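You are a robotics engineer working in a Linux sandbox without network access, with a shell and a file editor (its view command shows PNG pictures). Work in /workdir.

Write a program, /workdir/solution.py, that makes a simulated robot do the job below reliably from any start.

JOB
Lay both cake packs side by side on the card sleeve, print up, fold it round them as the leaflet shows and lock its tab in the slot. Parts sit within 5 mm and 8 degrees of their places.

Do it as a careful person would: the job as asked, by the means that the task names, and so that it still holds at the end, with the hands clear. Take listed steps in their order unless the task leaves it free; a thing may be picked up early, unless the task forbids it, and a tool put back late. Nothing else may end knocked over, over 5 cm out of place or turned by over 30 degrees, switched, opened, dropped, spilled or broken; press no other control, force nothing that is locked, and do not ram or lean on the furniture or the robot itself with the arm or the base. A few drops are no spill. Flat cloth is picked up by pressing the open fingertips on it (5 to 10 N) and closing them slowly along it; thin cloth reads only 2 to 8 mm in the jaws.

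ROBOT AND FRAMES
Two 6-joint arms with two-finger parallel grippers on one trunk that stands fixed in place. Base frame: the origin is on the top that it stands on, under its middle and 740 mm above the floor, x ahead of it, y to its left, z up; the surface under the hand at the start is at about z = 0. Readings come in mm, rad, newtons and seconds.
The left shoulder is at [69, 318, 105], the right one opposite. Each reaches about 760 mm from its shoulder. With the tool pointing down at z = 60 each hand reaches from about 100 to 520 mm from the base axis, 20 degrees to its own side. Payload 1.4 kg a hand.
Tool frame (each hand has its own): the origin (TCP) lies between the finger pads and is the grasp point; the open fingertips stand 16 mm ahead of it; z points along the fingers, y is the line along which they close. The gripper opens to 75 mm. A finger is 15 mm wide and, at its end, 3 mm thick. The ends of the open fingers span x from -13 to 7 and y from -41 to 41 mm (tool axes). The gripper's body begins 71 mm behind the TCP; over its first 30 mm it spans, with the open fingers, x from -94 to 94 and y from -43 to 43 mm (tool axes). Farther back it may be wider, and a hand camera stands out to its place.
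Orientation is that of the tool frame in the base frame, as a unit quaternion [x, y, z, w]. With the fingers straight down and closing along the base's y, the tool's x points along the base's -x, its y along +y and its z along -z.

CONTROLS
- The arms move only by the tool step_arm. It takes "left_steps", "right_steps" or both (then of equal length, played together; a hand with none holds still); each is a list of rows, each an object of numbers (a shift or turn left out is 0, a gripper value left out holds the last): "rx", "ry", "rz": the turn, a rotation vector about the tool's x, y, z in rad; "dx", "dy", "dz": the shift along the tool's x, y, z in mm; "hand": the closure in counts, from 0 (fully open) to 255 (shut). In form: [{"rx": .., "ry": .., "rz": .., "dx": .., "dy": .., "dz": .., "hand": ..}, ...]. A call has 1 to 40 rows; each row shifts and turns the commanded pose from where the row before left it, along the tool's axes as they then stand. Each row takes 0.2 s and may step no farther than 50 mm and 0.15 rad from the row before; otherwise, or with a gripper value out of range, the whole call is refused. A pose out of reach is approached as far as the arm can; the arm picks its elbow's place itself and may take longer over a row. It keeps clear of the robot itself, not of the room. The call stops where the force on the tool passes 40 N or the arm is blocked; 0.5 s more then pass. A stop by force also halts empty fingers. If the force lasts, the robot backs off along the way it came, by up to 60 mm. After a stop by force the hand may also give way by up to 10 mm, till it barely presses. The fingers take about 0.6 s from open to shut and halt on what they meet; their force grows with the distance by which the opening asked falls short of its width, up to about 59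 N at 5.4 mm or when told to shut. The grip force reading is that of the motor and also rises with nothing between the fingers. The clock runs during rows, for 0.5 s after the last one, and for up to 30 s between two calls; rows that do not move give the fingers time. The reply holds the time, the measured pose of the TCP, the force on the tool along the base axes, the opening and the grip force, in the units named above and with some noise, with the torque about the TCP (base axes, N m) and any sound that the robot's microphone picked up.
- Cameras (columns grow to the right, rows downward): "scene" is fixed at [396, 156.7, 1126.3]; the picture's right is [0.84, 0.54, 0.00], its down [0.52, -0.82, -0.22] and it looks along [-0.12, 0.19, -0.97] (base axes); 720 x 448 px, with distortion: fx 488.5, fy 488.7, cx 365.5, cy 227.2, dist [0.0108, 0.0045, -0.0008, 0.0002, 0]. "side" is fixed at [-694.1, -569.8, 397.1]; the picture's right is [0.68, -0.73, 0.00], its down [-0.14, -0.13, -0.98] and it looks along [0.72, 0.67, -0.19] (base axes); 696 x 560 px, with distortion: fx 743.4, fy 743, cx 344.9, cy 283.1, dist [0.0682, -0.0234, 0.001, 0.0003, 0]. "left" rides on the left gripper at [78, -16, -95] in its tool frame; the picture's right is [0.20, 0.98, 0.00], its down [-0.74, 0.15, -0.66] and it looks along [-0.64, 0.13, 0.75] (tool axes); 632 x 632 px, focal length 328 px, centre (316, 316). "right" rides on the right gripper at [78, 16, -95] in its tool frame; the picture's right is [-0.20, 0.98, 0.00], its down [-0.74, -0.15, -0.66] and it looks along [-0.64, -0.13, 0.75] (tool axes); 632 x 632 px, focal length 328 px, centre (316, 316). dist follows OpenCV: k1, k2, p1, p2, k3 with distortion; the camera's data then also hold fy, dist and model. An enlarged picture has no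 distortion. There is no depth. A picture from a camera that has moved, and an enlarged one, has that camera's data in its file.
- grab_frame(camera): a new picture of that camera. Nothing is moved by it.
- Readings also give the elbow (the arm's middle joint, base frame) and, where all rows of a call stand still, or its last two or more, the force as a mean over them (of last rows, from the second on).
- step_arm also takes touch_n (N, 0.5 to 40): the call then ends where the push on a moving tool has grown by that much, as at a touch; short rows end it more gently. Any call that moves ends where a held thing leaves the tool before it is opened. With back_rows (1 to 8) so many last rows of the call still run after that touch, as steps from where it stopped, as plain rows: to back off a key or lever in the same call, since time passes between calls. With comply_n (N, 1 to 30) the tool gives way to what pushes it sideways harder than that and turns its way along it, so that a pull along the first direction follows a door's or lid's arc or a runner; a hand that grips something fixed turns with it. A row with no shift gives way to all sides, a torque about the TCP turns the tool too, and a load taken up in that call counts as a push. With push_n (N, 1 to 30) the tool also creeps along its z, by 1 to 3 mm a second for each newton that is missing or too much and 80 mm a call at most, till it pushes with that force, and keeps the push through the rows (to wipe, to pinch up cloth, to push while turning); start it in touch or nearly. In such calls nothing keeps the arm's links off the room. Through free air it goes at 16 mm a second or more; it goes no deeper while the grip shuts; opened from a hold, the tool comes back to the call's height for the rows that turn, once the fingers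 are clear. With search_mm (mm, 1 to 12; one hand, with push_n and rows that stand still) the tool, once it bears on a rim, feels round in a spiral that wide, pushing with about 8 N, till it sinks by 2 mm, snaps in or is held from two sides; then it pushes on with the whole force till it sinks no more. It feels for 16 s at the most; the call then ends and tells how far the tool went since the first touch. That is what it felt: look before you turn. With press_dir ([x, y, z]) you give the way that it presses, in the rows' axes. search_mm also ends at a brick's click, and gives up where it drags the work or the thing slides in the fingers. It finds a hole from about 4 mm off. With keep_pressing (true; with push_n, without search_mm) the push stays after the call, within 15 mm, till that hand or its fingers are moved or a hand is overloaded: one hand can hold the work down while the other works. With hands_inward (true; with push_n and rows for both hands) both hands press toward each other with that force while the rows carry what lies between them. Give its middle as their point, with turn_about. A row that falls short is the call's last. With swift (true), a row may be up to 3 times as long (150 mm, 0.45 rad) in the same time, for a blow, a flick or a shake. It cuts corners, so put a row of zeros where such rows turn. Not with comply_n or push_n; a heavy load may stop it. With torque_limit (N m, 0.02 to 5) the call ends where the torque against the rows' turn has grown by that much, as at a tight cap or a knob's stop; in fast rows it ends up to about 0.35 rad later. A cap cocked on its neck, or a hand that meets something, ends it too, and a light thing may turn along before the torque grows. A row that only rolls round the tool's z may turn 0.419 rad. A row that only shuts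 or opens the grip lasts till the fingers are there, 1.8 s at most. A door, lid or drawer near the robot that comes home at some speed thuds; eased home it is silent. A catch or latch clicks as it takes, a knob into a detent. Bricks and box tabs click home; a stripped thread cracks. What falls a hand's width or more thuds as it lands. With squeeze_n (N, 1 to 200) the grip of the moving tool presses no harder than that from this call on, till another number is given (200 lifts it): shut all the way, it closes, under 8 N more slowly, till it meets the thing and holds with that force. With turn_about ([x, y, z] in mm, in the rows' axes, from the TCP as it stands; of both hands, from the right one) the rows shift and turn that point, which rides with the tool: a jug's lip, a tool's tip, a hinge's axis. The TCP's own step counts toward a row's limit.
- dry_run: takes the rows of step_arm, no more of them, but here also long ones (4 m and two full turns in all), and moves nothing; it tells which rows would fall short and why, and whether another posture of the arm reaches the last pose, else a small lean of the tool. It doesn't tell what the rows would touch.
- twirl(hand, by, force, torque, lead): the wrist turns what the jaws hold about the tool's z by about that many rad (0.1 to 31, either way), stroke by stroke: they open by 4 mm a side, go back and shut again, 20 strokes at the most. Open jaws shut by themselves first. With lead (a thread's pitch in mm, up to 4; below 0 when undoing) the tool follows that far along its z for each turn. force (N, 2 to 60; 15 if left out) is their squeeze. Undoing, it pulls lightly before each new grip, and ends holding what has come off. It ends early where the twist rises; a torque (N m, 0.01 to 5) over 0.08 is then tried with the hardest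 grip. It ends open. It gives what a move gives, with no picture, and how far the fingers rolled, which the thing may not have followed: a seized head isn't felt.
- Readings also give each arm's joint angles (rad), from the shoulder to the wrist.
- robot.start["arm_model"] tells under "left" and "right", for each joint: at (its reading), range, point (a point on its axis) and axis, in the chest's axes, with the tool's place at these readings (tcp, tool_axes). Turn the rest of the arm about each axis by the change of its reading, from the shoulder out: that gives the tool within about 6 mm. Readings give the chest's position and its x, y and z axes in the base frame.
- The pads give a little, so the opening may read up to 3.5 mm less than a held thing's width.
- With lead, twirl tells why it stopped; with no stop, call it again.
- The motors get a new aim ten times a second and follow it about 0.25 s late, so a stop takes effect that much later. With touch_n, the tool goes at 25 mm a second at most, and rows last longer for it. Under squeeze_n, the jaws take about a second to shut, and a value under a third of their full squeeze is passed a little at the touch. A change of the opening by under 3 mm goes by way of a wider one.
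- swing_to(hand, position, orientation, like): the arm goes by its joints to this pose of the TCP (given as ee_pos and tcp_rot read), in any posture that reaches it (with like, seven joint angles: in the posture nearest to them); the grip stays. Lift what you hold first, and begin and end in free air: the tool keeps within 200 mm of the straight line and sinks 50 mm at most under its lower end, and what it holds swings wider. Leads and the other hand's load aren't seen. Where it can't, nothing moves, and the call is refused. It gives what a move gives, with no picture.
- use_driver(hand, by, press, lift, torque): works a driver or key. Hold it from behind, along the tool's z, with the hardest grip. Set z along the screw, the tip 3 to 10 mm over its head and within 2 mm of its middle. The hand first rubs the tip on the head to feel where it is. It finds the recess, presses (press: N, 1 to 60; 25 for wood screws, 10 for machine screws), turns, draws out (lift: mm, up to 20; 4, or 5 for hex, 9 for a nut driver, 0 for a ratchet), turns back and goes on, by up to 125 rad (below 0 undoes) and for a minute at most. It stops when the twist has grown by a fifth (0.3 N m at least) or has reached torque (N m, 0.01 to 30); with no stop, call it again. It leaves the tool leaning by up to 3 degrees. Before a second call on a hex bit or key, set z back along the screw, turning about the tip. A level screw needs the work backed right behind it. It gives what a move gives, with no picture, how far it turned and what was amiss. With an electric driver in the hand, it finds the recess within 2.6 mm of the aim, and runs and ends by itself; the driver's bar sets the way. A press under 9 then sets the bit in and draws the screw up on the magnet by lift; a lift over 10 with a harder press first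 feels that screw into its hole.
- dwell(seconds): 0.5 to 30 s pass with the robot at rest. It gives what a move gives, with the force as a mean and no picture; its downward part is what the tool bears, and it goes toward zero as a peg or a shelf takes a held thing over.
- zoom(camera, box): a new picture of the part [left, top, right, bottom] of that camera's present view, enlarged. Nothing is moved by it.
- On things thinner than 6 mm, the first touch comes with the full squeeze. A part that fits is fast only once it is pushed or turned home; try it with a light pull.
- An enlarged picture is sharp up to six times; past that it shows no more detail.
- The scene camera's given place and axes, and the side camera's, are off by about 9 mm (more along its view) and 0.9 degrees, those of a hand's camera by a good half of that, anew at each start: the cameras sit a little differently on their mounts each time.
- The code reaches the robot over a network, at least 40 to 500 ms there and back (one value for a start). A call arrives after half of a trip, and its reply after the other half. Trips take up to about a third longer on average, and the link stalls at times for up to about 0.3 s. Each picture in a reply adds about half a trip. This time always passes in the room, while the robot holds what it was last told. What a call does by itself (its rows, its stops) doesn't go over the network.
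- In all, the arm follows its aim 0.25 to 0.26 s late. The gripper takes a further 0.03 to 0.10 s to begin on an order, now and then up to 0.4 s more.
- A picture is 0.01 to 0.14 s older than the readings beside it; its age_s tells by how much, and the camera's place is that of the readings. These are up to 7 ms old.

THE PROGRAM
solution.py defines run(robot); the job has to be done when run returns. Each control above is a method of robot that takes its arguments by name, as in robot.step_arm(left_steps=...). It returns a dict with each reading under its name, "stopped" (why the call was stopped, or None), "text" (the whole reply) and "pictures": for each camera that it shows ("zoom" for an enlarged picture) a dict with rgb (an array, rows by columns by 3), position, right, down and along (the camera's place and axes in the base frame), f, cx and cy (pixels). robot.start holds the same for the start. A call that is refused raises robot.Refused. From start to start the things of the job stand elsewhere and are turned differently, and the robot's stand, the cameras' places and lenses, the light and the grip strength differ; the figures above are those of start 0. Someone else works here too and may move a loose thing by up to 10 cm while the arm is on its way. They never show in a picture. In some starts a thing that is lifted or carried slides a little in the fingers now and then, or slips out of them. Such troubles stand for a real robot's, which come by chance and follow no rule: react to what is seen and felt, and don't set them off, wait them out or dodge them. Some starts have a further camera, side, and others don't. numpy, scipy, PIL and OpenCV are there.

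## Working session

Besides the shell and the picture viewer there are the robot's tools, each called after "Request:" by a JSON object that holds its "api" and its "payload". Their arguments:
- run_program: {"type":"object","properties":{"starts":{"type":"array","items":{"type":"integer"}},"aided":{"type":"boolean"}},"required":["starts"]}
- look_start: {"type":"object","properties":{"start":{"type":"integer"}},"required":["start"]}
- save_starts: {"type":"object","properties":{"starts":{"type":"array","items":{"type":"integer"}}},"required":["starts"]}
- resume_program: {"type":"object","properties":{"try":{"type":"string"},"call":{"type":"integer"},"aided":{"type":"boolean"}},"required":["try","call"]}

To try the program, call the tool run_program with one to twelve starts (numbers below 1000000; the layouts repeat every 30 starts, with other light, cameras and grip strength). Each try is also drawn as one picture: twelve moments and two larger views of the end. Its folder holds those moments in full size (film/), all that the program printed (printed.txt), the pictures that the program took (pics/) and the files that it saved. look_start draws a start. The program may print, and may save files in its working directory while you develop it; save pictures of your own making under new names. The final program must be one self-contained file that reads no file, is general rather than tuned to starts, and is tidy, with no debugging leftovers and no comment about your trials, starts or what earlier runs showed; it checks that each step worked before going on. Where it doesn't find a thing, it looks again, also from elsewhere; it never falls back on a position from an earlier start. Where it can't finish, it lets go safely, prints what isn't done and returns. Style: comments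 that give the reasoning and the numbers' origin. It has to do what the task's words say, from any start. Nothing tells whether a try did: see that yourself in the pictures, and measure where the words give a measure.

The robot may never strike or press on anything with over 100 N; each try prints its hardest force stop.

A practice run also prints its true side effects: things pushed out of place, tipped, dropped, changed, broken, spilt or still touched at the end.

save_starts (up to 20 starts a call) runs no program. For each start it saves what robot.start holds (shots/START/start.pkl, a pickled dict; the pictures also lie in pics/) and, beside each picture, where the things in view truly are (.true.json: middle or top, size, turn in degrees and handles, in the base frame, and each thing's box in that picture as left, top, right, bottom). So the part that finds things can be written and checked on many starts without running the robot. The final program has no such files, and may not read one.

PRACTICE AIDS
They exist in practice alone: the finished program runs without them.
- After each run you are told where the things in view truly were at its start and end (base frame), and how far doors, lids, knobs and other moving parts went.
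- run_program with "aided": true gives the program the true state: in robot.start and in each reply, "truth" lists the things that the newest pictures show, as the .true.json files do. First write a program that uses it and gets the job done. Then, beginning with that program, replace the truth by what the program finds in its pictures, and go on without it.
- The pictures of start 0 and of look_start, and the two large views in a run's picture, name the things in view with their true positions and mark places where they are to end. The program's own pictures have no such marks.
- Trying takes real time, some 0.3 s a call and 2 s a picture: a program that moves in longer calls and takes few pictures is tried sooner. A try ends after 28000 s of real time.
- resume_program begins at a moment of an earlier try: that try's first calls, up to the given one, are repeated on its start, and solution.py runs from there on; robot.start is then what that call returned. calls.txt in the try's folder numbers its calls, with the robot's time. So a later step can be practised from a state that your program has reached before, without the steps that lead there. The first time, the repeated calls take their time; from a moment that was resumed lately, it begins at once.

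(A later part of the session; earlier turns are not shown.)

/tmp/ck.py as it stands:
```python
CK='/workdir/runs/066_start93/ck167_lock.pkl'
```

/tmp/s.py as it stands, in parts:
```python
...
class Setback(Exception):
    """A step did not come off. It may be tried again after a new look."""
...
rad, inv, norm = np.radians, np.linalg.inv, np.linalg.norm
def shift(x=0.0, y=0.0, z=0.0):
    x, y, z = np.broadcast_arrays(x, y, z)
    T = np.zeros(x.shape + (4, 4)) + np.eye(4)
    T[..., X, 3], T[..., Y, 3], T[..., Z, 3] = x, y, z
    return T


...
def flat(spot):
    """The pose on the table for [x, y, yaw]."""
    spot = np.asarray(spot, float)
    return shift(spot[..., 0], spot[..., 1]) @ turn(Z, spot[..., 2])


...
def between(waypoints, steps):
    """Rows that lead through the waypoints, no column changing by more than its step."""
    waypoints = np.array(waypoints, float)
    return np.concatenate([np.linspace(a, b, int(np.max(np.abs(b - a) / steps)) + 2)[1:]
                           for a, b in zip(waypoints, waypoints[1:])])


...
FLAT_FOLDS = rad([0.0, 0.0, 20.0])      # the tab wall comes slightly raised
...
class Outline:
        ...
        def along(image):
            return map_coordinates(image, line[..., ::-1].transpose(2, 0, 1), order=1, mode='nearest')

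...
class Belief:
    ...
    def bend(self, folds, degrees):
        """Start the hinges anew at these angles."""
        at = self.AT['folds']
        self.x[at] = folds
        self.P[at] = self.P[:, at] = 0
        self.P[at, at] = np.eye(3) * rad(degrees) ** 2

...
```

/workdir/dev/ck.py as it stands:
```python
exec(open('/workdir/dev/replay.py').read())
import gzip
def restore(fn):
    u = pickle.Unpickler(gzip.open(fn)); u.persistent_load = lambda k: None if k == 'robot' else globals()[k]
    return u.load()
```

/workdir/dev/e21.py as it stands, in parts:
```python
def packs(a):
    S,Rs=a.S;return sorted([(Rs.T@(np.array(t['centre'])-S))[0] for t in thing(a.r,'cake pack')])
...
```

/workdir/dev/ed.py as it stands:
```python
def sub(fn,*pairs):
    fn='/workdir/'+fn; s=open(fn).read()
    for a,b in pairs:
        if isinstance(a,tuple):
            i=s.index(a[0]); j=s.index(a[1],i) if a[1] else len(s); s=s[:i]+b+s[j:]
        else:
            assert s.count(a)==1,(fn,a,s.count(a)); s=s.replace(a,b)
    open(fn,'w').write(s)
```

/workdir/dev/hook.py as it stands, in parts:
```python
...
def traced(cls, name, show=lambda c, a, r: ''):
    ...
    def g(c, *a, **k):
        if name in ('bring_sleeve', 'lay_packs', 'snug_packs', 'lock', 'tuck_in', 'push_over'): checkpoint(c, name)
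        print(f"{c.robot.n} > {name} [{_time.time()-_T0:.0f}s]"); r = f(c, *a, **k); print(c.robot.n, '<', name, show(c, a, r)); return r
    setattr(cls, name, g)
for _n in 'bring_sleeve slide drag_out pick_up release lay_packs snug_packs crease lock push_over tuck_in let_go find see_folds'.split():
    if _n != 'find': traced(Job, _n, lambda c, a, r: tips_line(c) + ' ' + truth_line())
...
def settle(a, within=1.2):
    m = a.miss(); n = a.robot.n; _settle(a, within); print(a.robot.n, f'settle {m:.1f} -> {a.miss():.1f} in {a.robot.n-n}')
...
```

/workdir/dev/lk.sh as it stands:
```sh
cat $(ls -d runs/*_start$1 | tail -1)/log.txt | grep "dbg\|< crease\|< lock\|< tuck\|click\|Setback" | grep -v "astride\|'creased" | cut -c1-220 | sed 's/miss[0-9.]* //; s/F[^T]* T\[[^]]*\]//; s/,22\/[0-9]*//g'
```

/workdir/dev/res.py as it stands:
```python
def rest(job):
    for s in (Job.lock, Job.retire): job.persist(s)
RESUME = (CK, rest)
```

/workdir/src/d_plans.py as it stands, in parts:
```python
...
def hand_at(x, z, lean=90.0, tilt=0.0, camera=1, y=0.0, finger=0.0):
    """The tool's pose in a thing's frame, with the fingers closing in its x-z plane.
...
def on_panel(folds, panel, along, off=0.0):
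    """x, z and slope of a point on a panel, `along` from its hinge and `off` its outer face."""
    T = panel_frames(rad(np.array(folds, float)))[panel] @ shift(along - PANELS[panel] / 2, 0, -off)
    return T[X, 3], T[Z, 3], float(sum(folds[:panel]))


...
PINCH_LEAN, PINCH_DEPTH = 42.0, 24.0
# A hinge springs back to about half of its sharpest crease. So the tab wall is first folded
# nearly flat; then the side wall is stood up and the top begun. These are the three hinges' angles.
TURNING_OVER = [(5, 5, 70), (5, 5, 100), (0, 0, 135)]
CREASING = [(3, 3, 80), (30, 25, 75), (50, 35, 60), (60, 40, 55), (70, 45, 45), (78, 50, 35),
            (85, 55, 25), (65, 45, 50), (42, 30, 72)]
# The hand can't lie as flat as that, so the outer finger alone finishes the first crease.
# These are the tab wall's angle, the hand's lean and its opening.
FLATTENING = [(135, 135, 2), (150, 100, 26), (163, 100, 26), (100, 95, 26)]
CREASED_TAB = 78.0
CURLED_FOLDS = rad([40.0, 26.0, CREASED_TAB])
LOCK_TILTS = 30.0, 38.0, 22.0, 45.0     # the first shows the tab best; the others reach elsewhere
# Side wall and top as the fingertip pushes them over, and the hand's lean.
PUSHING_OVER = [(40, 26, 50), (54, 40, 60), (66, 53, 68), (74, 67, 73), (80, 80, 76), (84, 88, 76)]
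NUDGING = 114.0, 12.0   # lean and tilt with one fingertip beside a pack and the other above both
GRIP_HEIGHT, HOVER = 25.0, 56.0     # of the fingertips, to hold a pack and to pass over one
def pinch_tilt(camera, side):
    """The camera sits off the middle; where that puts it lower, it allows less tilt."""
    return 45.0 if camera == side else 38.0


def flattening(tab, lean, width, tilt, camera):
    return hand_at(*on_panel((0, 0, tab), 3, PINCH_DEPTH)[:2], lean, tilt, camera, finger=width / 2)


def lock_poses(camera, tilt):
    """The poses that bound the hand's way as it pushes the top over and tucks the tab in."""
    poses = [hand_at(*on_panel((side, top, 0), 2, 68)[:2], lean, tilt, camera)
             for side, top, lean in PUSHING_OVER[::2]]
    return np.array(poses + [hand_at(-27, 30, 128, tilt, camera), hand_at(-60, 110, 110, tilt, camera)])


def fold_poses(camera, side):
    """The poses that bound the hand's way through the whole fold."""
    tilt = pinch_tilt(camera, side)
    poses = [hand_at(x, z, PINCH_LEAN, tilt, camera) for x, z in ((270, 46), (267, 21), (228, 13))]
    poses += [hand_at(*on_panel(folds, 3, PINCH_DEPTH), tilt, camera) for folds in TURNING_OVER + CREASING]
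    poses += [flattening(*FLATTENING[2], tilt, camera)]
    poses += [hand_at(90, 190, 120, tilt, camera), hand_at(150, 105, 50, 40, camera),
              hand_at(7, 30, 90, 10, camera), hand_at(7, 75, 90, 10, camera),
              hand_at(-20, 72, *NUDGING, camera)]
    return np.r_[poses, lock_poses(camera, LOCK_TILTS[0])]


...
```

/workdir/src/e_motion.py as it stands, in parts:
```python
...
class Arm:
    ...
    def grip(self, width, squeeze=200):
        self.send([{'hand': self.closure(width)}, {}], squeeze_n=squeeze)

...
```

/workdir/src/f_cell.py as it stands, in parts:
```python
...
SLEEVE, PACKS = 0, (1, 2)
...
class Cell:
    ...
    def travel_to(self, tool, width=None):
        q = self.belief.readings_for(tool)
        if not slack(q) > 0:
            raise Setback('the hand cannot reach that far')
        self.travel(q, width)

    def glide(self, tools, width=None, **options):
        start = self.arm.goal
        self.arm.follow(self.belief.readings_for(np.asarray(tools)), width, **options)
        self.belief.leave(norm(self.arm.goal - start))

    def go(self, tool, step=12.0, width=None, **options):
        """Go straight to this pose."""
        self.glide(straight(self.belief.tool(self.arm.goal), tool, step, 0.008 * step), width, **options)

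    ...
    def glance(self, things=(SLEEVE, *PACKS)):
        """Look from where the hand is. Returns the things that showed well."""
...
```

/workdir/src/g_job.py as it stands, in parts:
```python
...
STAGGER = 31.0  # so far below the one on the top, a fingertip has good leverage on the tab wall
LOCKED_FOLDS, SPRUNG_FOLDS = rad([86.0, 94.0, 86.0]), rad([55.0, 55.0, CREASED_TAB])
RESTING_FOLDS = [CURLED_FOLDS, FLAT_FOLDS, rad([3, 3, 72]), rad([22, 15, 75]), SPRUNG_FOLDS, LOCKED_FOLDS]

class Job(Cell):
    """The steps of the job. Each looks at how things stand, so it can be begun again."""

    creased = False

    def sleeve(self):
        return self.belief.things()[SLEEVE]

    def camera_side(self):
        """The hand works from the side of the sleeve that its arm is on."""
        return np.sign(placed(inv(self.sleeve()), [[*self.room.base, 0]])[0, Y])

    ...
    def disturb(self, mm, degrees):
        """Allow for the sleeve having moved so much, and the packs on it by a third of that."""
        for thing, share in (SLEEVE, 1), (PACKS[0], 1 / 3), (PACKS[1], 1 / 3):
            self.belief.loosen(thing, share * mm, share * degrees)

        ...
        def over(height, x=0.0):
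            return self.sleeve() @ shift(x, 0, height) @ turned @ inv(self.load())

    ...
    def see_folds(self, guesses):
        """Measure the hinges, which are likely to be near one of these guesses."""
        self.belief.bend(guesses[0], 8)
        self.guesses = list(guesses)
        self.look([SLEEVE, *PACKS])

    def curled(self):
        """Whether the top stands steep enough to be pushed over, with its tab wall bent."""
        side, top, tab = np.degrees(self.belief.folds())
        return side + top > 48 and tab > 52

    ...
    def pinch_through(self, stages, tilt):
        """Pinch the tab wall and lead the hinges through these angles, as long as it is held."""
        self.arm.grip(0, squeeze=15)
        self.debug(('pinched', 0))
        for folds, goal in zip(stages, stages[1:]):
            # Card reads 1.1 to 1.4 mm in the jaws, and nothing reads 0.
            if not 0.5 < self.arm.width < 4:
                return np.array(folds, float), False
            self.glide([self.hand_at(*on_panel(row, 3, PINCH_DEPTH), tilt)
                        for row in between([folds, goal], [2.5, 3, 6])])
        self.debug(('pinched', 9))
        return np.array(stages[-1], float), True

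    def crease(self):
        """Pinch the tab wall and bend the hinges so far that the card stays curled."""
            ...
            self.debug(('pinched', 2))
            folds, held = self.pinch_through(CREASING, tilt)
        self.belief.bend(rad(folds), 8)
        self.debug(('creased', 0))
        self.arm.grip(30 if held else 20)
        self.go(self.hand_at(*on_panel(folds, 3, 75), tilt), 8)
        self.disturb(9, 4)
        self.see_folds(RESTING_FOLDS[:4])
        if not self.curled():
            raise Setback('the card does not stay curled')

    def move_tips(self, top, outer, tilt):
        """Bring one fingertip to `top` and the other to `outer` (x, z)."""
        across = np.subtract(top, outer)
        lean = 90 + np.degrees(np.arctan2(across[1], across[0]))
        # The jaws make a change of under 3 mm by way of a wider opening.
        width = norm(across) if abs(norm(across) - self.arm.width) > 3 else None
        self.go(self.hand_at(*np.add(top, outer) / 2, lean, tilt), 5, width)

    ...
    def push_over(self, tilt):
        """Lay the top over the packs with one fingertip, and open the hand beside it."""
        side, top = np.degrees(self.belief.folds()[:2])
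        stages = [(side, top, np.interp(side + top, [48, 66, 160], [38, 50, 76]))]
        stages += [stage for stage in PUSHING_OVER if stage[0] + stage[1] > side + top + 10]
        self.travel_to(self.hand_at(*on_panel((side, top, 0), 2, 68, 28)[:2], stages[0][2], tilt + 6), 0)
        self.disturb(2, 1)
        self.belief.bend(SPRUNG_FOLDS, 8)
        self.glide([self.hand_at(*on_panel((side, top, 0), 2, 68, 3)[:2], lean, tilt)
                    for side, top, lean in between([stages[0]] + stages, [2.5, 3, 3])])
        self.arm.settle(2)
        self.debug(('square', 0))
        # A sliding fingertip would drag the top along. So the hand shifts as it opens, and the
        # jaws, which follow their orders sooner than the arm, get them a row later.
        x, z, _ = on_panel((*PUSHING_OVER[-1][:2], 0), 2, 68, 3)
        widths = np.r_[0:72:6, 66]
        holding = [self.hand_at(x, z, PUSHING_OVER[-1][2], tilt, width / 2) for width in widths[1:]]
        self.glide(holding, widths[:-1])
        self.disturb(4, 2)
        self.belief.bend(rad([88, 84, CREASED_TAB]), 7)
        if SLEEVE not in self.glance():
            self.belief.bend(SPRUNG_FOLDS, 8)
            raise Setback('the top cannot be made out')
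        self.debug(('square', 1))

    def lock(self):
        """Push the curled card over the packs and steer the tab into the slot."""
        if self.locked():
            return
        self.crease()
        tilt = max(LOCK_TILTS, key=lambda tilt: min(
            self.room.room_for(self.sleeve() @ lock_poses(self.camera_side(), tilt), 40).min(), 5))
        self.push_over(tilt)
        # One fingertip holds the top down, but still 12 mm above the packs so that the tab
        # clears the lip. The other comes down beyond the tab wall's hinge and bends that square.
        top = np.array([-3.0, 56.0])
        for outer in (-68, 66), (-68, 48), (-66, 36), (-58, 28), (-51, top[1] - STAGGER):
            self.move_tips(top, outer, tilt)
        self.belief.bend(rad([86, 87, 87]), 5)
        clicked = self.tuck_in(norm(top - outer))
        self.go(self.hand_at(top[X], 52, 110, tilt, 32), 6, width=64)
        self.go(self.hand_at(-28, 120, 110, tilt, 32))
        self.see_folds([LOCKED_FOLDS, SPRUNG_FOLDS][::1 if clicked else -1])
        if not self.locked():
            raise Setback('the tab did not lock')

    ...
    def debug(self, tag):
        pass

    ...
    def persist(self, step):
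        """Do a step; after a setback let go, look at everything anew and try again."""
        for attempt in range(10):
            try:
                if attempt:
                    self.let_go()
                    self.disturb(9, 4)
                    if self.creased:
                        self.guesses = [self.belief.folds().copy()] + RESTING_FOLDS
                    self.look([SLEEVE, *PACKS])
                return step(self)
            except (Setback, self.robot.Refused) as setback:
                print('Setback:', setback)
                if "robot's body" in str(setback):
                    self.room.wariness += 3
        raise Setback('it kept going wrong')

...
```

```bash
cd /workdir && bash dev/lk.sh 93
```

```text
177 dbg ('pinched', 0) B[208.5   0.3  89.1] A[209.7   0.3  88.2] w1.5  f[16, 13, 22] P(-19.3,0.9) P(35.8,-0.6)
181 dbg ('pinched', 9) B[193.7  -1.   18.6] A[194.7  -1.   19.7] w1.5  f[0, 0, 135] P(-18.4,0.2) P(35.5,-0.9)
183 dbg ('pinched', 1) B[170.   -4.8   8.5] A[195.3  -4.4  13.6] w25.8  f[0, 0, 157] P(-18.4,0.2) P(35.5,-0.9)
186 dbg ('pinched', 2) B[200.9  -0.1  37.6] A[226.6  -0.   35.9] w25.8  f[1, 0, 85] P(-19.3,0.9) P(35.4,-1.5)
188 dbg ('pinched', 0) B[213.2  -0.2  36.6] A[214.7  -0.2  36.5] w1.5  f[2, -1, 85] P(-17.1,1.0) P(36.8,-1.0)
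197 dbg ('pinched', 9) B[106.3   2.  142.6] A[107.2   2.  143.9] w1.5  f[36, 29, 79] P(-17.1,0.7) P(35.5,-0.9)
203 < crease B[65.5 91.9 72.6] A[ 64.2  27.3 110.1] w74.7  f[28, 29, 79] P(-17.1,0.7) P(35.5,-0.9)
207 dbg square [0] true [-55.9  16.3] B[-1.7 -0.4 56.3] A[-1.7 -0.4 56.3] w0.0  f[79, 94, 72] P(-17.1,0.7) P(34.5,-0.5)
210 dbg square [1] true [-57.6  18.9] B[-67.6   0.   71.5] A[-3.4 -0.1 56.3] w66.0  f[73, 100, 63] P(-14.8,0.9) P(35.5,-0.9)
216 dbg tab [-50.6  14.3 -46.2] true [-52.8  15.9] B[-52.5  -0.3  25.1] A[-4.6 -0.  56.2] w57.0  f[76, 97, 73] P(-14.8,0.9) P(35.5,-0.9)
218 dbg tab [-50.9  10.3 -46.2] true [-50.3  10. ] B[-51.6  -0.4  22.1] A[-7.3 -0.4 53.5] w54.3  f[80, 96, 79] P(-14.8,0.9) P(35.5,-0.9)
    219 heard: click
220 dbg tab [-47.    1.5 -46.2] true [-46.4   1.2] B[-50.    0.1  17.6] A[-8.  -0.1 50.1] w53.1  f[83, 97, 83] P(-14.8,0.9) P(35.5,-0.9)
220 < tuck_in B[-50.    0.1  17.6] A[-8.  -0.1 50.1] w53.1  f[83, 97, 83] P(-14.8,0.9) P(35.5,-0.9)
224 < lock B[-98.   44.4  65.7] A[-36.8   4.9  83.6] w75.0  f[83, 97, 83] P(-14.8,0.9) P(35.5,-0.9)
```

```bash
cd /workdir && python3 - <<'E'
import sys; sys.path.insert(0,'dev')
from ed import sub
sub('src/g_job.py',('''        self.debug(('pinched', 9))
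''','''            self.debug(('pinched', goal))
'''))
E
cat > dev/lk2.sh <<'E'
cat $(ls -d runs/*_start$1 | tail -1)/log.txt | grep "dbg\|< crease\|< lock\|< tuck\|click\|Setback" | cut -c1-250 | sed 's/F\[[^T]* T/T/; s/,22\/[0-9]*//g; s/ A\[[^]]*\]//; s/dbg //'
E
dev/build.sh dev/hook.py /tmp/ck.py dev/res.py
```

```text
2288 solution.py
```

Request:
{"api": "resume_program", "payload": {"try": "066_start93", "call": 167, "aided": true}}

```text
start 93: the program ran to its end; ended at 465 s after 71 calls; force stops 0; side effects: none; picture: runs/069_start93/film.png
truly, at the start (base frame, mm): card sleeve middle [201.0, 216.0, 1.0], turned 155.0 degrees; cake pack middle [332.0, 318.0, 20.0], turned 144.0 degrees; cake pack middle [359.0, 499.0, 20.0], turned 102.0 degrees; twin pack leaflet middle [411.0, 16.0, 133.0], turned -137.0 degrees; card sleeve tab wall middle [-10.0, 312.0, 8.0], turned to 20.0 degrees (shut 90.0, open 0.0); card sleeve top panel middle [57.0, 282.0, 1.0], turned to -0.0 degrees (shut 90.0, open 0.0); card sleeve side wall middle [126.0, 251.0, 1.0], turned to -0.0 degrees (shut 90.0, open 0.0)
truly, at the end (base frame, mm): card sleeve middle [390.0, 408.0, 1.0], turned 113.0 degrees; cake pack middle [395.0, 394.0, 22.0], turned -157.0 degrees; cake pack middle [378.0, 441.0, 22.0], turned 23.0 degrees; card sleeve top panel middle [385.0, 419.0, 44.0], turned to 96.5 degrees (shut 90.0, open 0.0); card sleeve side wall middle [366.0, 466.0, 23.0], turned to 83.3 degrees (shut 90.0, open 0.0); card sleeve tab wall middle [407.0, 368.0, 23.0], turned to 84.8 degrees (shut 90.0, open 0.0); twin pack leaflet middle [411.0, 16.0, 133.0], turned -137.0 degrees
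truly, parts that move: card sleeve tab wall turns from 90 (shut) to 0 (open) degrees: 20 at the start, 19.8 to 164.3 on the way, 84.8 at the end; card sleeve top panel turns from 90 (shut) to 0 (open) degrees: -0 at the start, -0.9 to 102.4 on the way, 96.5 at the end; card sleeve side wall turns from 90 (shut) to 0 (open) degrees: -0 at the start, -0 to 83.3 on the way, 83.3 at the end
END 238 calls 203s T[390 408 113] f[83, 96, 85] P(-14.8,0.9,22/90) P(35.1,-1.8,22/90) | B[379 407 113] f[83 97 84] P(35.2,-2.0,22/90) P(-14.7,0.3,22/90)
```

```bash
cd /workdir && bash dev/lk2.sh 93
```

```text
170 ('astride', 62) B[258.6   2.9  29.8] w25.8 miss2.8 FNone T[388 408 114] f[0, 0, 20] P(-19.3,0.9) P(34.5,-1.1)
173 ('astride', 18) B[232.2  -0.9  22.7] w25.8 miss13.8 FNone T[388 408 114] f[0, 0, 20] P(-19.3,0.9) P(34.5,-1.1)
177 ('pinched', 0) B[209.1   0.3  89.5] w1.5 miss2.1 FNone T[391 403 114] f[16, 13, 22] P(-18.0,1.4) P(35.4,-1.5)
179 ('pinched', (5, 5, 70)) B[210.8   0.4  47.3] w1.5 miss2.2 FNone T[390 404 114] f[2, 4, 72] P(-18.4,0.5) P(34.5,-1.1)
181 ('pinched', (5, 5, 100)) B[198.    0.8  44.1] w1.5 miss3.2 FNone T[389 407 114] f[2, 3, 103] P(-18.9,1.8) P(34.5,-1.1)
183 ('pinched', (0, 0, 135)) B[194.4  -1.8  20.7] w1.5 miss4.0 FNone T[387 416 113] tilt1 f[0, 0, 135] P(-18.9,1.5,23/89 tilt1) P(34.5,-0.5,23/90 tilt1)
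185 ('pinched', 1) B[169.1  -4.    6.9] w25.8 miss8.5 FNone T[387 415 114] f[0, 0, 164] P(-18.4,0.5) P(35.4,-1.5)
188 ('pinched', 2) B[200.7  -0.2  37.4] w25.8 miss2.7 FNone T[387 415 114] f[1, 0, 89] P(-18.4,0.5) P(34.5,-1.1)
190 ('pinched', 0) B[213.2  -0.1  36.5] w1.5 miss2.8 FNone T[390 409 114] f[1, -1, 85] P(-16.1,0.6) P(39.0,-0.9)
192 ('pinched', (30, 25, 75)) B[147.2   0.6 126.6] w1.5 miss4.0 FNone T[392 408 114] f[33, 12, 84] P(-17.1,1.0) P(36.8,-1.0,23/90 tilt2)
194 ('pinched', (50, 35, 60)) B[ 82.3   1.4 155.1] w1.5 miss5.1 FNone T[396 399 114] f[57, 12, 77] P(-17.1,1.0) P(34.9,-0.2)
196 ('pinched', (60, 40, 55)) B[ 46.6   3.3 159.2] w1.5 miss8.1 FNone T[396 398 114] tilt1 f[67, 16, 74] P(-15.7,1.5 tilt1) P(34.9,-0.2 tilt1)
198 ('pinched', (70, 45, 45)) B[ 10.8   2.  146.6] w1.5 miss4.1 FNone T[395 397 114] f[53, 54, 55] P(-16.1,0.6) P(35.4,-1.5)
200 ('pinched', (78, 50, 35)) B[-16.7   1.3 133.2] w1.5 miss3.5 FNone T[395 397 114] f[54, 68, 42] P(-16.1,0.6) P(34.5,-1.1)
202 ('pinched', (85, 55, 25)) B[-37.6   1.5 119. ] w1.5 miss4.1 FNone T[395 397 113] f[58, 77, 32] P(-17.1,0.7) P(34.1,-1.5)
204 ('pinched', (65, 45, 50)) B[ 21.2   2.  148.3] w1.5 miss2.6 FNone T[396 397 113] tilt1 f[50, 53, 57] P(-16.7,1.6 tilt1) P(34.5,-0.5 tilt1)
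206 ('pinched', (42, 30, 72)) B[106.3   2.3 142.1] w1.5 miss4.2 FNone T[393 399 113] f[36, 28, 79] P(-16.2,0.3) P(35.5,-0.9)
207 ('creased', 0) B[106.3   2.3 142.1] w1.5 miss4.2 FNone T[393 399 113] f[36, 28, 79] P(-16.2,0.3) P(35.5,-0.9)
212 < crease B[66.2 92.9 73. ] w74.7 miss3.1 FNone T[393 399 113] f[28, 29, 79] P(-16.2,0.3) P(35.5,-0.9)
216 square [0] true [-54.6  16.3] B[-1.3 -1.3 56.4] w0.0 miss1.7 FNone T[393 399 113] f[78, 95, 73] P(-16.2,0.3) P(35.5,-0.9)
219 square [1] true [-57.1  20.9] B[-64.5  -1.2  74.1] w66.0 miss1.1 FNone T[393 399 113] f[72, 100, 63] P(-14.8,0.9) P(35.5,-0.9)
225 tab [-49.8  15.4 -46.2] true [-53.2  17.3] B[-53.3  -0.5  26.1] w57.0 miss1.7 FNone T[393 399 113] f[74, 98, 71] P(-14.8,0.9) P(35.5,-0.9)
227 tab [-52.4  13.5 -46.2] true [-51.5  12.8] B[-51.1  -1.2  23.9] w54.3 miss4.9 FNone T[393 399 113] f[78, 96, 76] P(-14.8,0.9) P(35.5,-0.9)
229 tab [-48.5   2.2 -46.2] true [-47.8   1.9] B[-48.5  -0.7  18. ] w50.4 miss3.8 FNone T[393 399 113] f[82, 97, 81] P(-14.8,0.9) P(35.5,-0.9)
231 tab [-48.7   2.9 -46.2] true [-48.3   2.4] B[-48.8  -0.4  18.8] w50.1 miss2.4 FNone T[393 399 113] f[82, 97, 81] P(-14.8,0.9) P(35.5,-0.9)
    232 heard: click
233 tab [-46.2   1.  -46.2] true [-45.5   0.9] B[-51.5  -1.4  23.6] w39.3 miss4.3 FNone T[390 408 113] f[83, 96, 85] P(-14.8,0.9) P(35.1,-1.8)
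233 < tuck_in B[-51.5  -1.4  23.6] w39.3 miss4.3 FNone T[390 408 113] f[83, 96, 85] P(-14.8,0.9) P(35.1,-1.8)
237 < lock B[-59.9  40.8 137.2] w75.0 miss0.9 FNone T[390 408 113] f[83, 96, 85] P(-14.8,0.9) P(35.1,-1.8)
```

```bash
cd /workdir && python3 - <<'E'
import sys; sys.path.insert(0,'dev')
from ed import sub
sub('src/d_plans.py',
(('# A hinge springs back to about half','LOCK_TILTS ='),
'''# A hinge springs back to about half of its sharpest crease. So the tab wall is first folded
# nearly flat: in the jaws through these angles of the three hinges, and on with the outer finger
# alone (the wall's angle, the hand's lean and its opening), as the hand can't lie so flat.
TURNING_OVER = [(5, 5, 70), (4, 4, 100), (1, 1, 135)]
FLATTENING = [(135, 135, 2), (150, 100, 26), (163, 100, 26), (100, 95, 26)]
CREASED_TAB = 79.0
# Then the side wall is stood up and the top begun. While the two bend alike, the card pushes
# its base down rather than away. The hand can lean by 165 degrees, the sum of the three.
CURLING = [(14, 16, 85), (30, 30, 88), (42, 42, 76), (55, 51, 58), (70, 56, 39), (86, 57, 22),
           (62, 48, 54), (42, 30, CREASED_TAB)]
'''),
('TURNING_OVER + CREASING]','TURNING_OVER + CURLING]'))
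sub('src/g_job.py',
(('LOCKED_FOLDS, SPRUNG_FOLDS =','\n\nclass Job'),
'''# How the card may stand with no hand on it: lying, curled, sprung back from the slot, or locked.
LYING_FOLDS = [rad([0, 0, CREASED_TAB]), rad([0, 0, 50]), FLAT_FOLDS]
CURLED_FOLDS = [rad([40, 28, CREASED_TAB]), rad([22, 18, CREASED_TAB])]
SPRUNG_FOLDS, LOCKED_FOLDS = rad([52, 50, CREASED_TAB]), rad([87, 93, 87])
'''),
('''[self.belief.folds().copy()] + RESTING_FOLDS''','''[self.belief.folds().copy(), *LYING_FOLDS, *CURLED_FOLDS,
                                        SPRUNG_FOLDS, LOCKED_FOLDS]'''),
(('    def curled(self):','    def move_tips('),
'''    def tab_wall_bent(self):
        return self.belief.folds()[2] > rad(55)

    def curled(self):
        """Whether the top stands steep enough to be pushed over."""
        return self.belief.folds()[:2].sum() > rad(48)

    def locked(self):
        return np.abs(self.belief.folds() - LOCKED_FOLDS).max() < rad(12)

    def pinching(self, folds, along=PINCH_DEPTH):
        """The pose with the tab wall between the pads, and the fingertips `along` from its hinge."""
        return self.hand_at(*on_panel(folds, 3, along), pinch_tilt(self.camera_side(), self.arm.side))

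    def pinch(self):
        """Take hold of the tab wall. Returns the hinges' angles as it is then held."""
        def astride(along):
            # Opened by 26 mm, with the lower fingertip no nearer to the table than 3 mm.
            x, z, slope = on_panel(np.degrees(self.belief.folds()), 3, along)
            lean = max(slope, PINCH_LEAN)
            return self.hand_at(x, max(z, 3 + 13 * np.cos(rad(lean))), lean,
                                pinch_tilt(self.camera_side(), self.arm.side))

        self.travel_to(shift(z=25) @ astride(62), 26)
        self.creased = True
        self.go(astride(62))
        # The hand's errors are other ones in this slanting posture, so it looks once more.
        self.glance([SLEEVE])
        self.debug(('astride', 62))
        folds = np.degrees(self.belief.folds())
        self.go(astride(45), 6)
        self.arm.settle()
        if folds.sum() > PINCH_LEAN:
            self.go(self.pinching(folds), 6)
            self.arm.settle()
        else:
            # Jaws that shut askew on card that lies on the table jerk it from under the packs.
            # So the lower finger first lifts the wall, till that lies along the pads.
            self.go(astride(18), 8)
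            low, folds = folds + [0, 0, PINCH_LEAN - folds.sum()], np.maximum(folds, [18, 14, 0])
            self.go(self.pinching(low), 3, width=14)
            self.glide([self.pinching(row) for row in between([low, folds], [1.5, 1.5, 3])])
        self.debug(('astride', 18))
        self.arm.grip(0, squeeze=15)
        self.debug(('pinched', 0))
        return folds

    def bend_through(self, stages):
        """Pinch the tab wall and lead the hinges through these angles."""
        stages = [self.pinch()] + stages
        for folds, goal in zip(stages, stages[1:]):
            # Card reads 1.1 to 1.5 mm in the jaws, and nothing reads 0.
            if not 0.5 < self.arm.width < 4:
                raise Setback('the fingers do not hold the tab wall')
            self.belief.bend(rad(goal), 8)
            self.glide([self.pinching(row) for row in between([folds, goal], [2.5, 3, 6])])
            self.debug(('pinched', goal))

    def crease_tab_wall(self):
        """Fold the tab wall over onto the top, so that it then stands nearly square."""
        self.bend_through(TURNING_OVER)
        rows, camera = between(FLATTENING, [5, 6, 4]), self.camera_side()
        tilt = pinch_tilt(camera, self.arm.side)
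        self.glide([self.sleeve() @ flattening(*row, tilt, camera) for row in rows], rows[:, 2], squeeze_n=200)
        self.debug(('pinched', 1))
        self.go(self.pinching((0, 0, CREASED_TAB + 8), 75), 8)
        self.disturb(9, 4)
        self.see_folds(LYING_FOLDS)
        if not self.tab_wall_bent():
            raise Setback('the tab wall does not stay bent')

    def curl(self):
        """Crease the other two hinges so far that the card stays curled toward the packs."""
        self.bend_through(CURLING)
        self.arm.grip(30)
        self.go(self.pinching(CURLING[-1], 75), 8)
        self.disturb(9, 4)
        self.see_folds(CURLED_FOLDS + LYING_FOLDS[:1])
        if not self.curled():
            raise Setback('the card does not stay curled')

'''),
('''        self.crease()
''','''        if not self.curled():
            if not self.tab_wall_bent():
                self.crease_tab_wall()
            self.curl()
'''))
s=open('dev/hook.py').read()
s=s.replace("snug_packs crease lock","snug_packs crease_tab_wall curl lock").replace("'tuck_in', 'push_over')","'tuck_in', 'push_over', 'curl')")
open('dev/hook.py','w').write(s)
E
sed -i 's/< crease\\|/< crease\\|< curl\\|/' dev/lk.sh dev/lk2.sh; grep -n "CURLED_FOLDS\|RESTING" src/*.py | cut -c1-120; dev/build.sh dev/hook.py /tmp/ck.py dev/res.py
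```

```text
src/g_job.py:14:CURLED_FOLDS = [rad([40, 28, CREASED_TAB]), rad([22, 18, CREASED_TAB])]
src/g_job.py:347:        self.see_folds(CURLED_FOLDS + LYING_FOLDS[:1])
src/g_job.py:495:                        self.guesses = [self.belief.folds().copy(), *LYING_FOLDS, *CURLED_FOLDS,
2302 solution.py
```

Request:
{"api": "resume_program", "payload": {"try": "066_start93", "call": 167, "aided": true}}

```text
start 93: the program ran to its end; ended at 479 s after 74 calls; force stops 0; side effects: none; picture: runs/070_start93/film.png
truly, at the start (base frame, mm): card sleeve middle [201.0, 216.0, 1.0], turned 155.0 degrees; cake pack middle [332.0, 318.0, 20.0], turned 144.0 degrees; cake pack middle [359.0, 499.0, 20.0], turned 102.0 degrees; twin pack leaflet middle [411.0, 16.0, 133.0], turned -137.0 degrees; card sleeve tab wall middle [-10.0, 312.0, 8.0], turned to 20.0 degrees (shut 90.0, open 0.0); card sleeve top panel middle [57.0, 282.0, 1.0], turned to -0.0 degrees (shut 90.0, open 0.0); card sleeve side wall middle [126.0, 251.0, 1.0], turned to -0.0 degrees (shut 90.0, open 0.0)
truly, at the end (base frame, mm): card sleeve middle [393.0, 402.0, 1.0], turned 114.0 degrees; cake pack middle [399.0, 385.0, 22.0], turned -156.0 degrees; cake pack middle [381.0, 431.0, 22.0], turned 24.0 degrees; card sleeve top panel middle [389.0, 410.0, 44.0], turned to 93.2 degrees (shut 90.0, open 0.0); card sleeve side wall middle [368.0, 458.0, 23.0], turned to 86.7 degrees (shut 90.0, open 0.0); card sleeve tab wall middle [411.0, 360.0, 23.0], turned to 86.4 degrees (shut 90.0, open 0.0); twin pack leaflet middle [411.0, 16.0, 133.0], turned -137.0 degrees
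truly, parts that move: card sleeve tab wall turns from 90 (shut) to 0 (open) degrees: 20 at the start, 19.8 to 135.9 on the way, 86.4 at the end; card sleeve top panel turns from 90 (shut) to 0 (open) degrees: -0 at the start, -0.1 to 93.2 on the way, 93.2 at the end; card sleeve side wall turns from 90 (shut) to 0 (open) degrees: -0 at the start, -0 to 93.6 on the way, 86.7 at the end
END 241 calls 223s T[393 402 114] f[87, 93, 86] P(-18.0,1.4,22/90) P(31.4,-0.8,22/90) | B[382 401 114] f[86 94 86] P(32.5,-1.6,22/90) P(-17.3,0.7,22/90)
```

```bash
cd /workdir && bash dev/lk2.sh 93 | sed 's/ FNone//'
```

```text
170 ('astride', 62) B[258.8   3.3  30.4] w25.8 miss2.4 T[388 408 114] f[0, 0, 20] P(-19.3,0.9) P(34.5,-1.1)
175 ('astride', 18) B[203.4   1.2  92.3] w14.1 miss2.7 T[389 405 114] f[15, 12, 25] P(-18.4,0.5) P(35.4,-1.5)
177 ('pinched', 0) B[207.7   0.7  89.4] w1.5 miss1.4 T[390 404 114] f[16, 13, 21] P(-19.3,0.9) P(33.2,-1.6)
179 ('pinched', (5, 5, 70)) B[211.5   1.   45.8] w1.5 miss2.7 T[390 405 114] f[3, 4, 72] P(-18.9,1.8) P(33.6,-0.7)
181 ('pinched', (4, 4, 100)) B[200.3   1.   39.7] w1.5 miss2.9 T[389 407 114] f[2, 3, 102] P(-19.8,2.2) P(32.7,-0.3)
183 ('pinched', (1, 1, 135)) B[191.8   0.7  18.9] w1.5 miss2.9 T[386 410 113] tilt1 f[0, 0, 136] P(-19.3,0.6 tilt1) P(33.2,-1.1 tilt1)
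185 ('pinched', 1) B[183.6  -0.1  22.7] w25.8 miss2.8 T[386 409 114] f[0, 0, 104] P(-19.3,0.9) P(33.2,-1.6)
189 < crease_tab_wall B[34.7 46.7 96.6] w75.0 miss1.6 T[386 409 114] f[2, 0, 79] P(-19.3,0.9) P(33.2,-1.6)
192 ('astride', 62) B[209.1  -0.5  70. ] w25.8 miss2.1 T[386 409 114] f[2, 0, 79] P(-19.3,0.9) P(33.2,-1.6)
195 ('astride', 18) B[201.4   0.2  35.5] w25.8 miss0.4 T[386 409 114] f[2, 0, 79] P(-19.3,0.9) P(33.2,-1.6)
197 ('pinched', 0) B[212.9   0.7  30.9] w1.2 miss3.2 T[387 409 114] f[2, 0, 79] P(-19.3,0.9) P(33.2,-1.6)
199 ('pinched', (14, 16, 85)) B[185.1   0.7  86. ] w1.2 miss1.4 T[388 409 114] f[17, 11, 86] P(-19.3,0.9) P(33.6,-0.7)
201 ('pinched', (30, 30, 88)) B[132.6   0.2 128.2] w1.2 miss1.9 T[391 408 115] f[42, 13, 93] P(-19.3,1.3) P(32.7,-0.9)
203 ('pinched', (42, 42, 76)) B[ 81.9   0.2 147.4] w1.2 miss3.4 T[394 402 115] f[60, 14, 87] P(-19.3,1.3) P(32.7,-0.9)
205 ('pinched', (55, 51, 58)) B[ 34.9   1.2 151.7] w1.2 miss6.8 T[394 402 115] tilt1 f[66, 30, 69] P(-19.3,1.3 tilt1) P(32.7,-0.9 tilt1)
207 ('pinched', (70, 56, 39)) B[ -9.3   0.1 134.7] w1.2 miss1.7 T[394 401 114] f[64, 58, 43] P(-19.3,0.9) P(32.7,-0.3)
209 ('pinched', (86, 57, 22)) B[-43.5   0.7 115.8] w1.2 miss2.7 T[394 401 114] f[76, 64, 26] P(-18.9,1.8) P(32.7,-0.3)
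211 ('pinched', (62, 48, 54)) B[ 21.6   0.5 146.8] w1.2 miss1.3 T[393 400 114] f[61, 44, 59] P(-19.3,0.9) P(32.3,-1.2)
213 ('pinched', (42, 30, 79.0)) B[103.1   0.5 141.1] w1.2 miss2.5 T[393 402 114] f[43, 26, 81] P(-18.9,1.8) P(32.7,-0.3)
217 < curl B[64.1 90.5 74.2] w75.0 miss1.0 T[393 402 114] f[35, 26, 72] P(-18.9,1.8) P(32.7,-0.3)
220 square [0] true [-66.5  21.3] B[-2.4 -1.3 57.6] w0.0 miss1.7 T[393 402 114] f[92, 80, 72] P(-18.9,1.8) P(32.7,-0.3)
223 square [1] true [-68.1  20.4] B[-61.   -2.2  73.9] w65.7 miss1.8 T[393 402 114] f[94, 78, 71] P(-18.9,1.8) P(31.4,-0.8)
229 tab [-51.4  14.7 -46.2] true [-51.   13.8] B[-51.6  -0.4  26.3] w57.0 miss1.4 T[393 402 114] f[88, 85, 88] P(-18.9,1.8) P(31.4,-0.8)
231 tab [-48.5   5.6 -46.2] true [-48.    4.6] B[-50.9  -0.3  22. ] w51.6 miss2.4 T[393 402 114] f[87, 90, 87] P(-18.9,1.8) P(31.4,-0.8)
233 tab [-49.2   6.1 -46.2] true [-48.7   5.1] B[-50.4   0.7  21.5] w51.6 miss2.3 T[393 402 114] f[86, 91, 86] P(-18.9,1.8) P(31.4,-0.8)
235 tab [-46.9   4.4 -46.2] true [-46.5   3.6] B[-48.8   1.   20.3] w49.5 miss1.5 T[393 402 114] f[86, 92, 88] P(-18.0,1.4) P(31.4,-0.8)
    236 heard: click
236 < tuck_in B[-49.4   1.   18.2] w49.8 miss2.4 T[393 402 114] f[87, 93, 86] P(-18.0,1.4) P(31.4,-0.8)
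240 < lock B[-75.5  27.4  66.8] w74.7 miss1.8 T[393 402 114] f[87, 93, 86] P(-18.0,1.4) P(31.4,-0.8)
```

```bash
cd /workdir && python3 - <<'E'
import sys; sys.path.insert(0,'dev')
from ed import sub
sub('src/d_plans.py',
(('CURLING = [','LOCK_TILTS ='),'''CURLING = [(10, 20, 85), (20, 35, 85), (32, 50, 80), (50, 58, 56), (66, 56, 42), (78, 53, 34),
           (58, 48, 57), (42, 30, CREASED_TAB)]
'''),
(('# Side wall and top as the fingertip','NUDGING ='),'''# Side wall and top as a fingertip, this far from their hinge, pushes them over, and the hand's
# lean. These are near the angles that their springs give them, so the fingertip doesn't slip.
PUSHED_AT, PUSHING_OVER = 63.0, [(76, 60, 70), (85, 71, 74), (90.5, 81, 76)]
'''),
('''    poses = [hand_at(*on_panel((side, top, 0), 2, 68)[:2], lean, tilt, camera)
             for side, top, lean in PUSHING_OVER[::2]]''','''    poses = [hand_at(*on_panel((side, top, 0), 2, PUSHED_AT)[:2], lean, tilt, camera)
             for side, top, lean in [(38, 26, 49)] + PUSHING_OVER[::2]]'''))
sub('src/g_job.py',
(('''        side, top = np.degrees(self.belief.folds()[:2])
        stages = [(side''','''        self.disturb(4, 2)
        self.belief.bend(rad([88, 84'''),'''        def pushing(side, top, lean, off=3.0, tilt=tilt, width=0.0):
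            return self.hand_at(*on_panel((side, top, 0), 2, PUSHED_AT, off)[:2], lean, tilt, width / 2)

        side, top = np.degrees(self.belief.folds()[:2])
        start = side, top, np.interp(side + top, [48, 66, 160], [36, 49, 76])
        stages = [stage for stage in PUSHING_OVER[:-1] if stage[0] + stage[1] > side + top + 10]
        self.travel_to(pushing(*start, 28, tilt + 6), 0)
        self.disturb(2, 1)
        self.belief.bend(SPRUNG_FOLDS, 8)
        self.glide([pushing(*row) for row in between([start, start, *stages, PUSHING_OVER[-1]], [2.5, 3, 3])])
        self.arm.settle(2)
        self.debug(('square', 0))
        # A sliding fingertip would drag the top along. So the hand shifts as it opens, and the
        # jaws, which follow their orders sooner than the arm, get them a row later.
        widths = np.r_[0:72:6, 66]
        self.glide([pushing(*PUSHING_OVER[-1], width=width) for width in widths[1:]], widths[:-1])
'''),
('rad([88, 84, CREASED_TAB])','rad([90, 81, CREASED_TAB - 3])'))
E
dev/build.sh dev/hook.py /tmp/ck.py dev/res.py
```

```text
2303 solution.py
```

Request:
{"api": "resume_program", "payload": {"try": "066_start93", "call": 167, "aided": true}}

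```text
start 93: the program ran to its end; ended at 479 s after 75 calls; force stops 0; side effects: none; picture: runs/071_start93/film.png
truly, at the start (base frame, mm): card sleeve middle [201.0, 216.0, 1.0], turned 155.0 degrees; cake pack middle [332.0, 318.0, 20.0], turned 144.0 degrees; cake pack middle [359.0, 499.0, 20.0], turned 102.0 degrees; twin pack leaflet middle [411.0, 16.0, 133.0], turned -137.0 degrees; card sleeve tab wall middle [-10.0, 312.0, 8.0], turned to 20.0 degrees (shut 90.0, open 0.0); card sleeve top panel middle [57.0, 282.0, 1.0], turned to -0.0 degrees (shut 90.0, open 0.0); card sleeve side wall middle [126.0, 251.0, 1.0], turned to -0.0 degrees (shut 90.0, open 0.0)
truly, at the end (base frame, mm): card sleeve middle [390.0, 406.0, 1.0], turned 113.0 degrees; cake pack middle [396.0, 388.0, 22.0], turned -158.0 degrees; cake pack middle [377.0, 436.0, 22.0], turned 23.0 degrees; card sleeve top panel middle [387.0, 412.0, 44.0], turned to 89.6 degrees (shut 90.0, open 0.0); card sleeve side wall middle [366.0, 462.0, 23.0], turned to 90.4 degrees (shut 90.0, open 0.0); card sleeve tab wall middle [408.0, 363.0, 23.0], turned to 89.8 degrees (shut 90.0, open 0.0); twin pack leaflet middle [411.0, 16.0, 133.0], turned -137.0 degrees
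truly, parts that move: card sleeve tab wall turns from 90 (shut) to 0 (open) degrees: 20 at the start, 19.8 to 136.2 on the way, 89.8 at the end; card sleeve top panel turns from 90 (shut) to 0 (open) degrees: -0 at the start, -0.1 to 89.7 on the way, 89.6 at the end; card sleeve side wall turns from 90 (shut) to 0 (open) degrees: -0 at the start, -0 to 93.4 on the way, 90.4 at the end
END 242 calls 223s T[390 406 113] f[90, 90, 90] P(-18.9,1.5,22/89) P(32.7,0.2,22/90) | B[379 405 113] f[89 90 89] P(32.7,-0.6,22/90) P(-18.2,1.1,22/89)
```

```bash
cd /workdir && bash dev/lk2.sh 93 | sed 's/ FNone//; s/ B\[[^]]*\]//; s/ miss[0-9.]*//' | sed -n '/crease_tab/,$p'
```

```text
189 < crease_tab_wall w74.7 T[385 413 114] f[2, 0, 82] P(-18.4,0.5) P(35.4,-1.5)
192 ('astride', 62) w25.8 T[385 413 114] f[2, 0, 82] P(-18.4,0.5) P(35.4,-1.5)
197 ('astride', 18) w25.8 T[385 413 114] f[2, 0, 82] P(-18.4,0.5) P(35.4,-1.5)
199 ('pinched', 0) w1.5 T[387 413 114] f[2, 0, 82] P(-18.9,1.8) P(34.9,-0.2)
201 ('pinched', (10, 20, 85)) w1.5 T[387 413 114] f[16, 11, 87] P(-18.9,1.8) P(34.9,-0.2)
203 ('pinched', (20, 35, 85)) w1.5 T[389 412 114] f[35, 13, 93] P(-18.9,1.8) P(34.9,-0.2)
205 ('pinched', (32, 50, 80)) w1.5 T[391 403 114] f[52, 15, 95] P(-18.4,0.5) P(34.9,-0.2)
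207 ('pinched', (50, 58, 56)) w1.5 T[391 402 114] f[50, 49, 65] P(-18.9,1.8) P(34.9,-0.2)
209 ('pinched', (66, 56, 42)) w1.5 T[391 402 113] f[59, 56, 50] P(-18.9,1.5) P(34.9,0.4)
211 ('pinched', (78, 53, 34)) w1.5 T[392 401 113] f[67, 58, 41] P(-18.0,1.1) P(35.8,-0.0)
213 ('pinched', (58, 48, 57)) w1.5 T[393 401 113] f[56, 43, 65] P(-18.9,1.5) P(34.5,-0.5)
215 ('pinched', (42, 30, 79.0)) w1.5 T[390 406 113] f[42, 26, 82] P(-18.5,2.4) P(34.9,0.4)
219 < curl w74.7 T[390 406 113] f[29, 26, 82] P(-18.5,2.4) P(35.8,-0.0)
223 square [0] true [-60.1  17.1] w0.0 T[390 406 113] f[93, 79, 82] P(-18.9,1.5) P(32.7,0.2)
226 square [1] true [-60.5  17.8] w66.0 T[390 406 113] f[93, 78, 82] P(-18.9,1.5) P(32.7,0.2)
232 tab [-52.4  14.4 -46.2] true [-52.4  13.1] w57.0 T[390 406 113] f[91, 82, 89] P(-18.9,1.5) P(32.7,0.2)
234 tab [-48.5   4.7 -46.2] true [-48.3   3.4] w53.1 T[390 406 113] f[92, 87, 90] P(-18.9,1.5) P(32.7,0.2)
236 tab [-46.3   3.3 -46.2] true [-46.2   2.3] w50.1 T[390 406 113] f[89, 90, 91] P(-18.9,1.5) P(32.7,0.2)
    237 heard: click
237 < tuck_in w51.3 T[390 406 113] f[90, 90, 90] P(-18.9,1.5) P(32.7,0.2)
241 < lock w75.0 T[390 406 113] f[90, 90, 90] P(-18.9,1.5) P(32.7,0.2)
```

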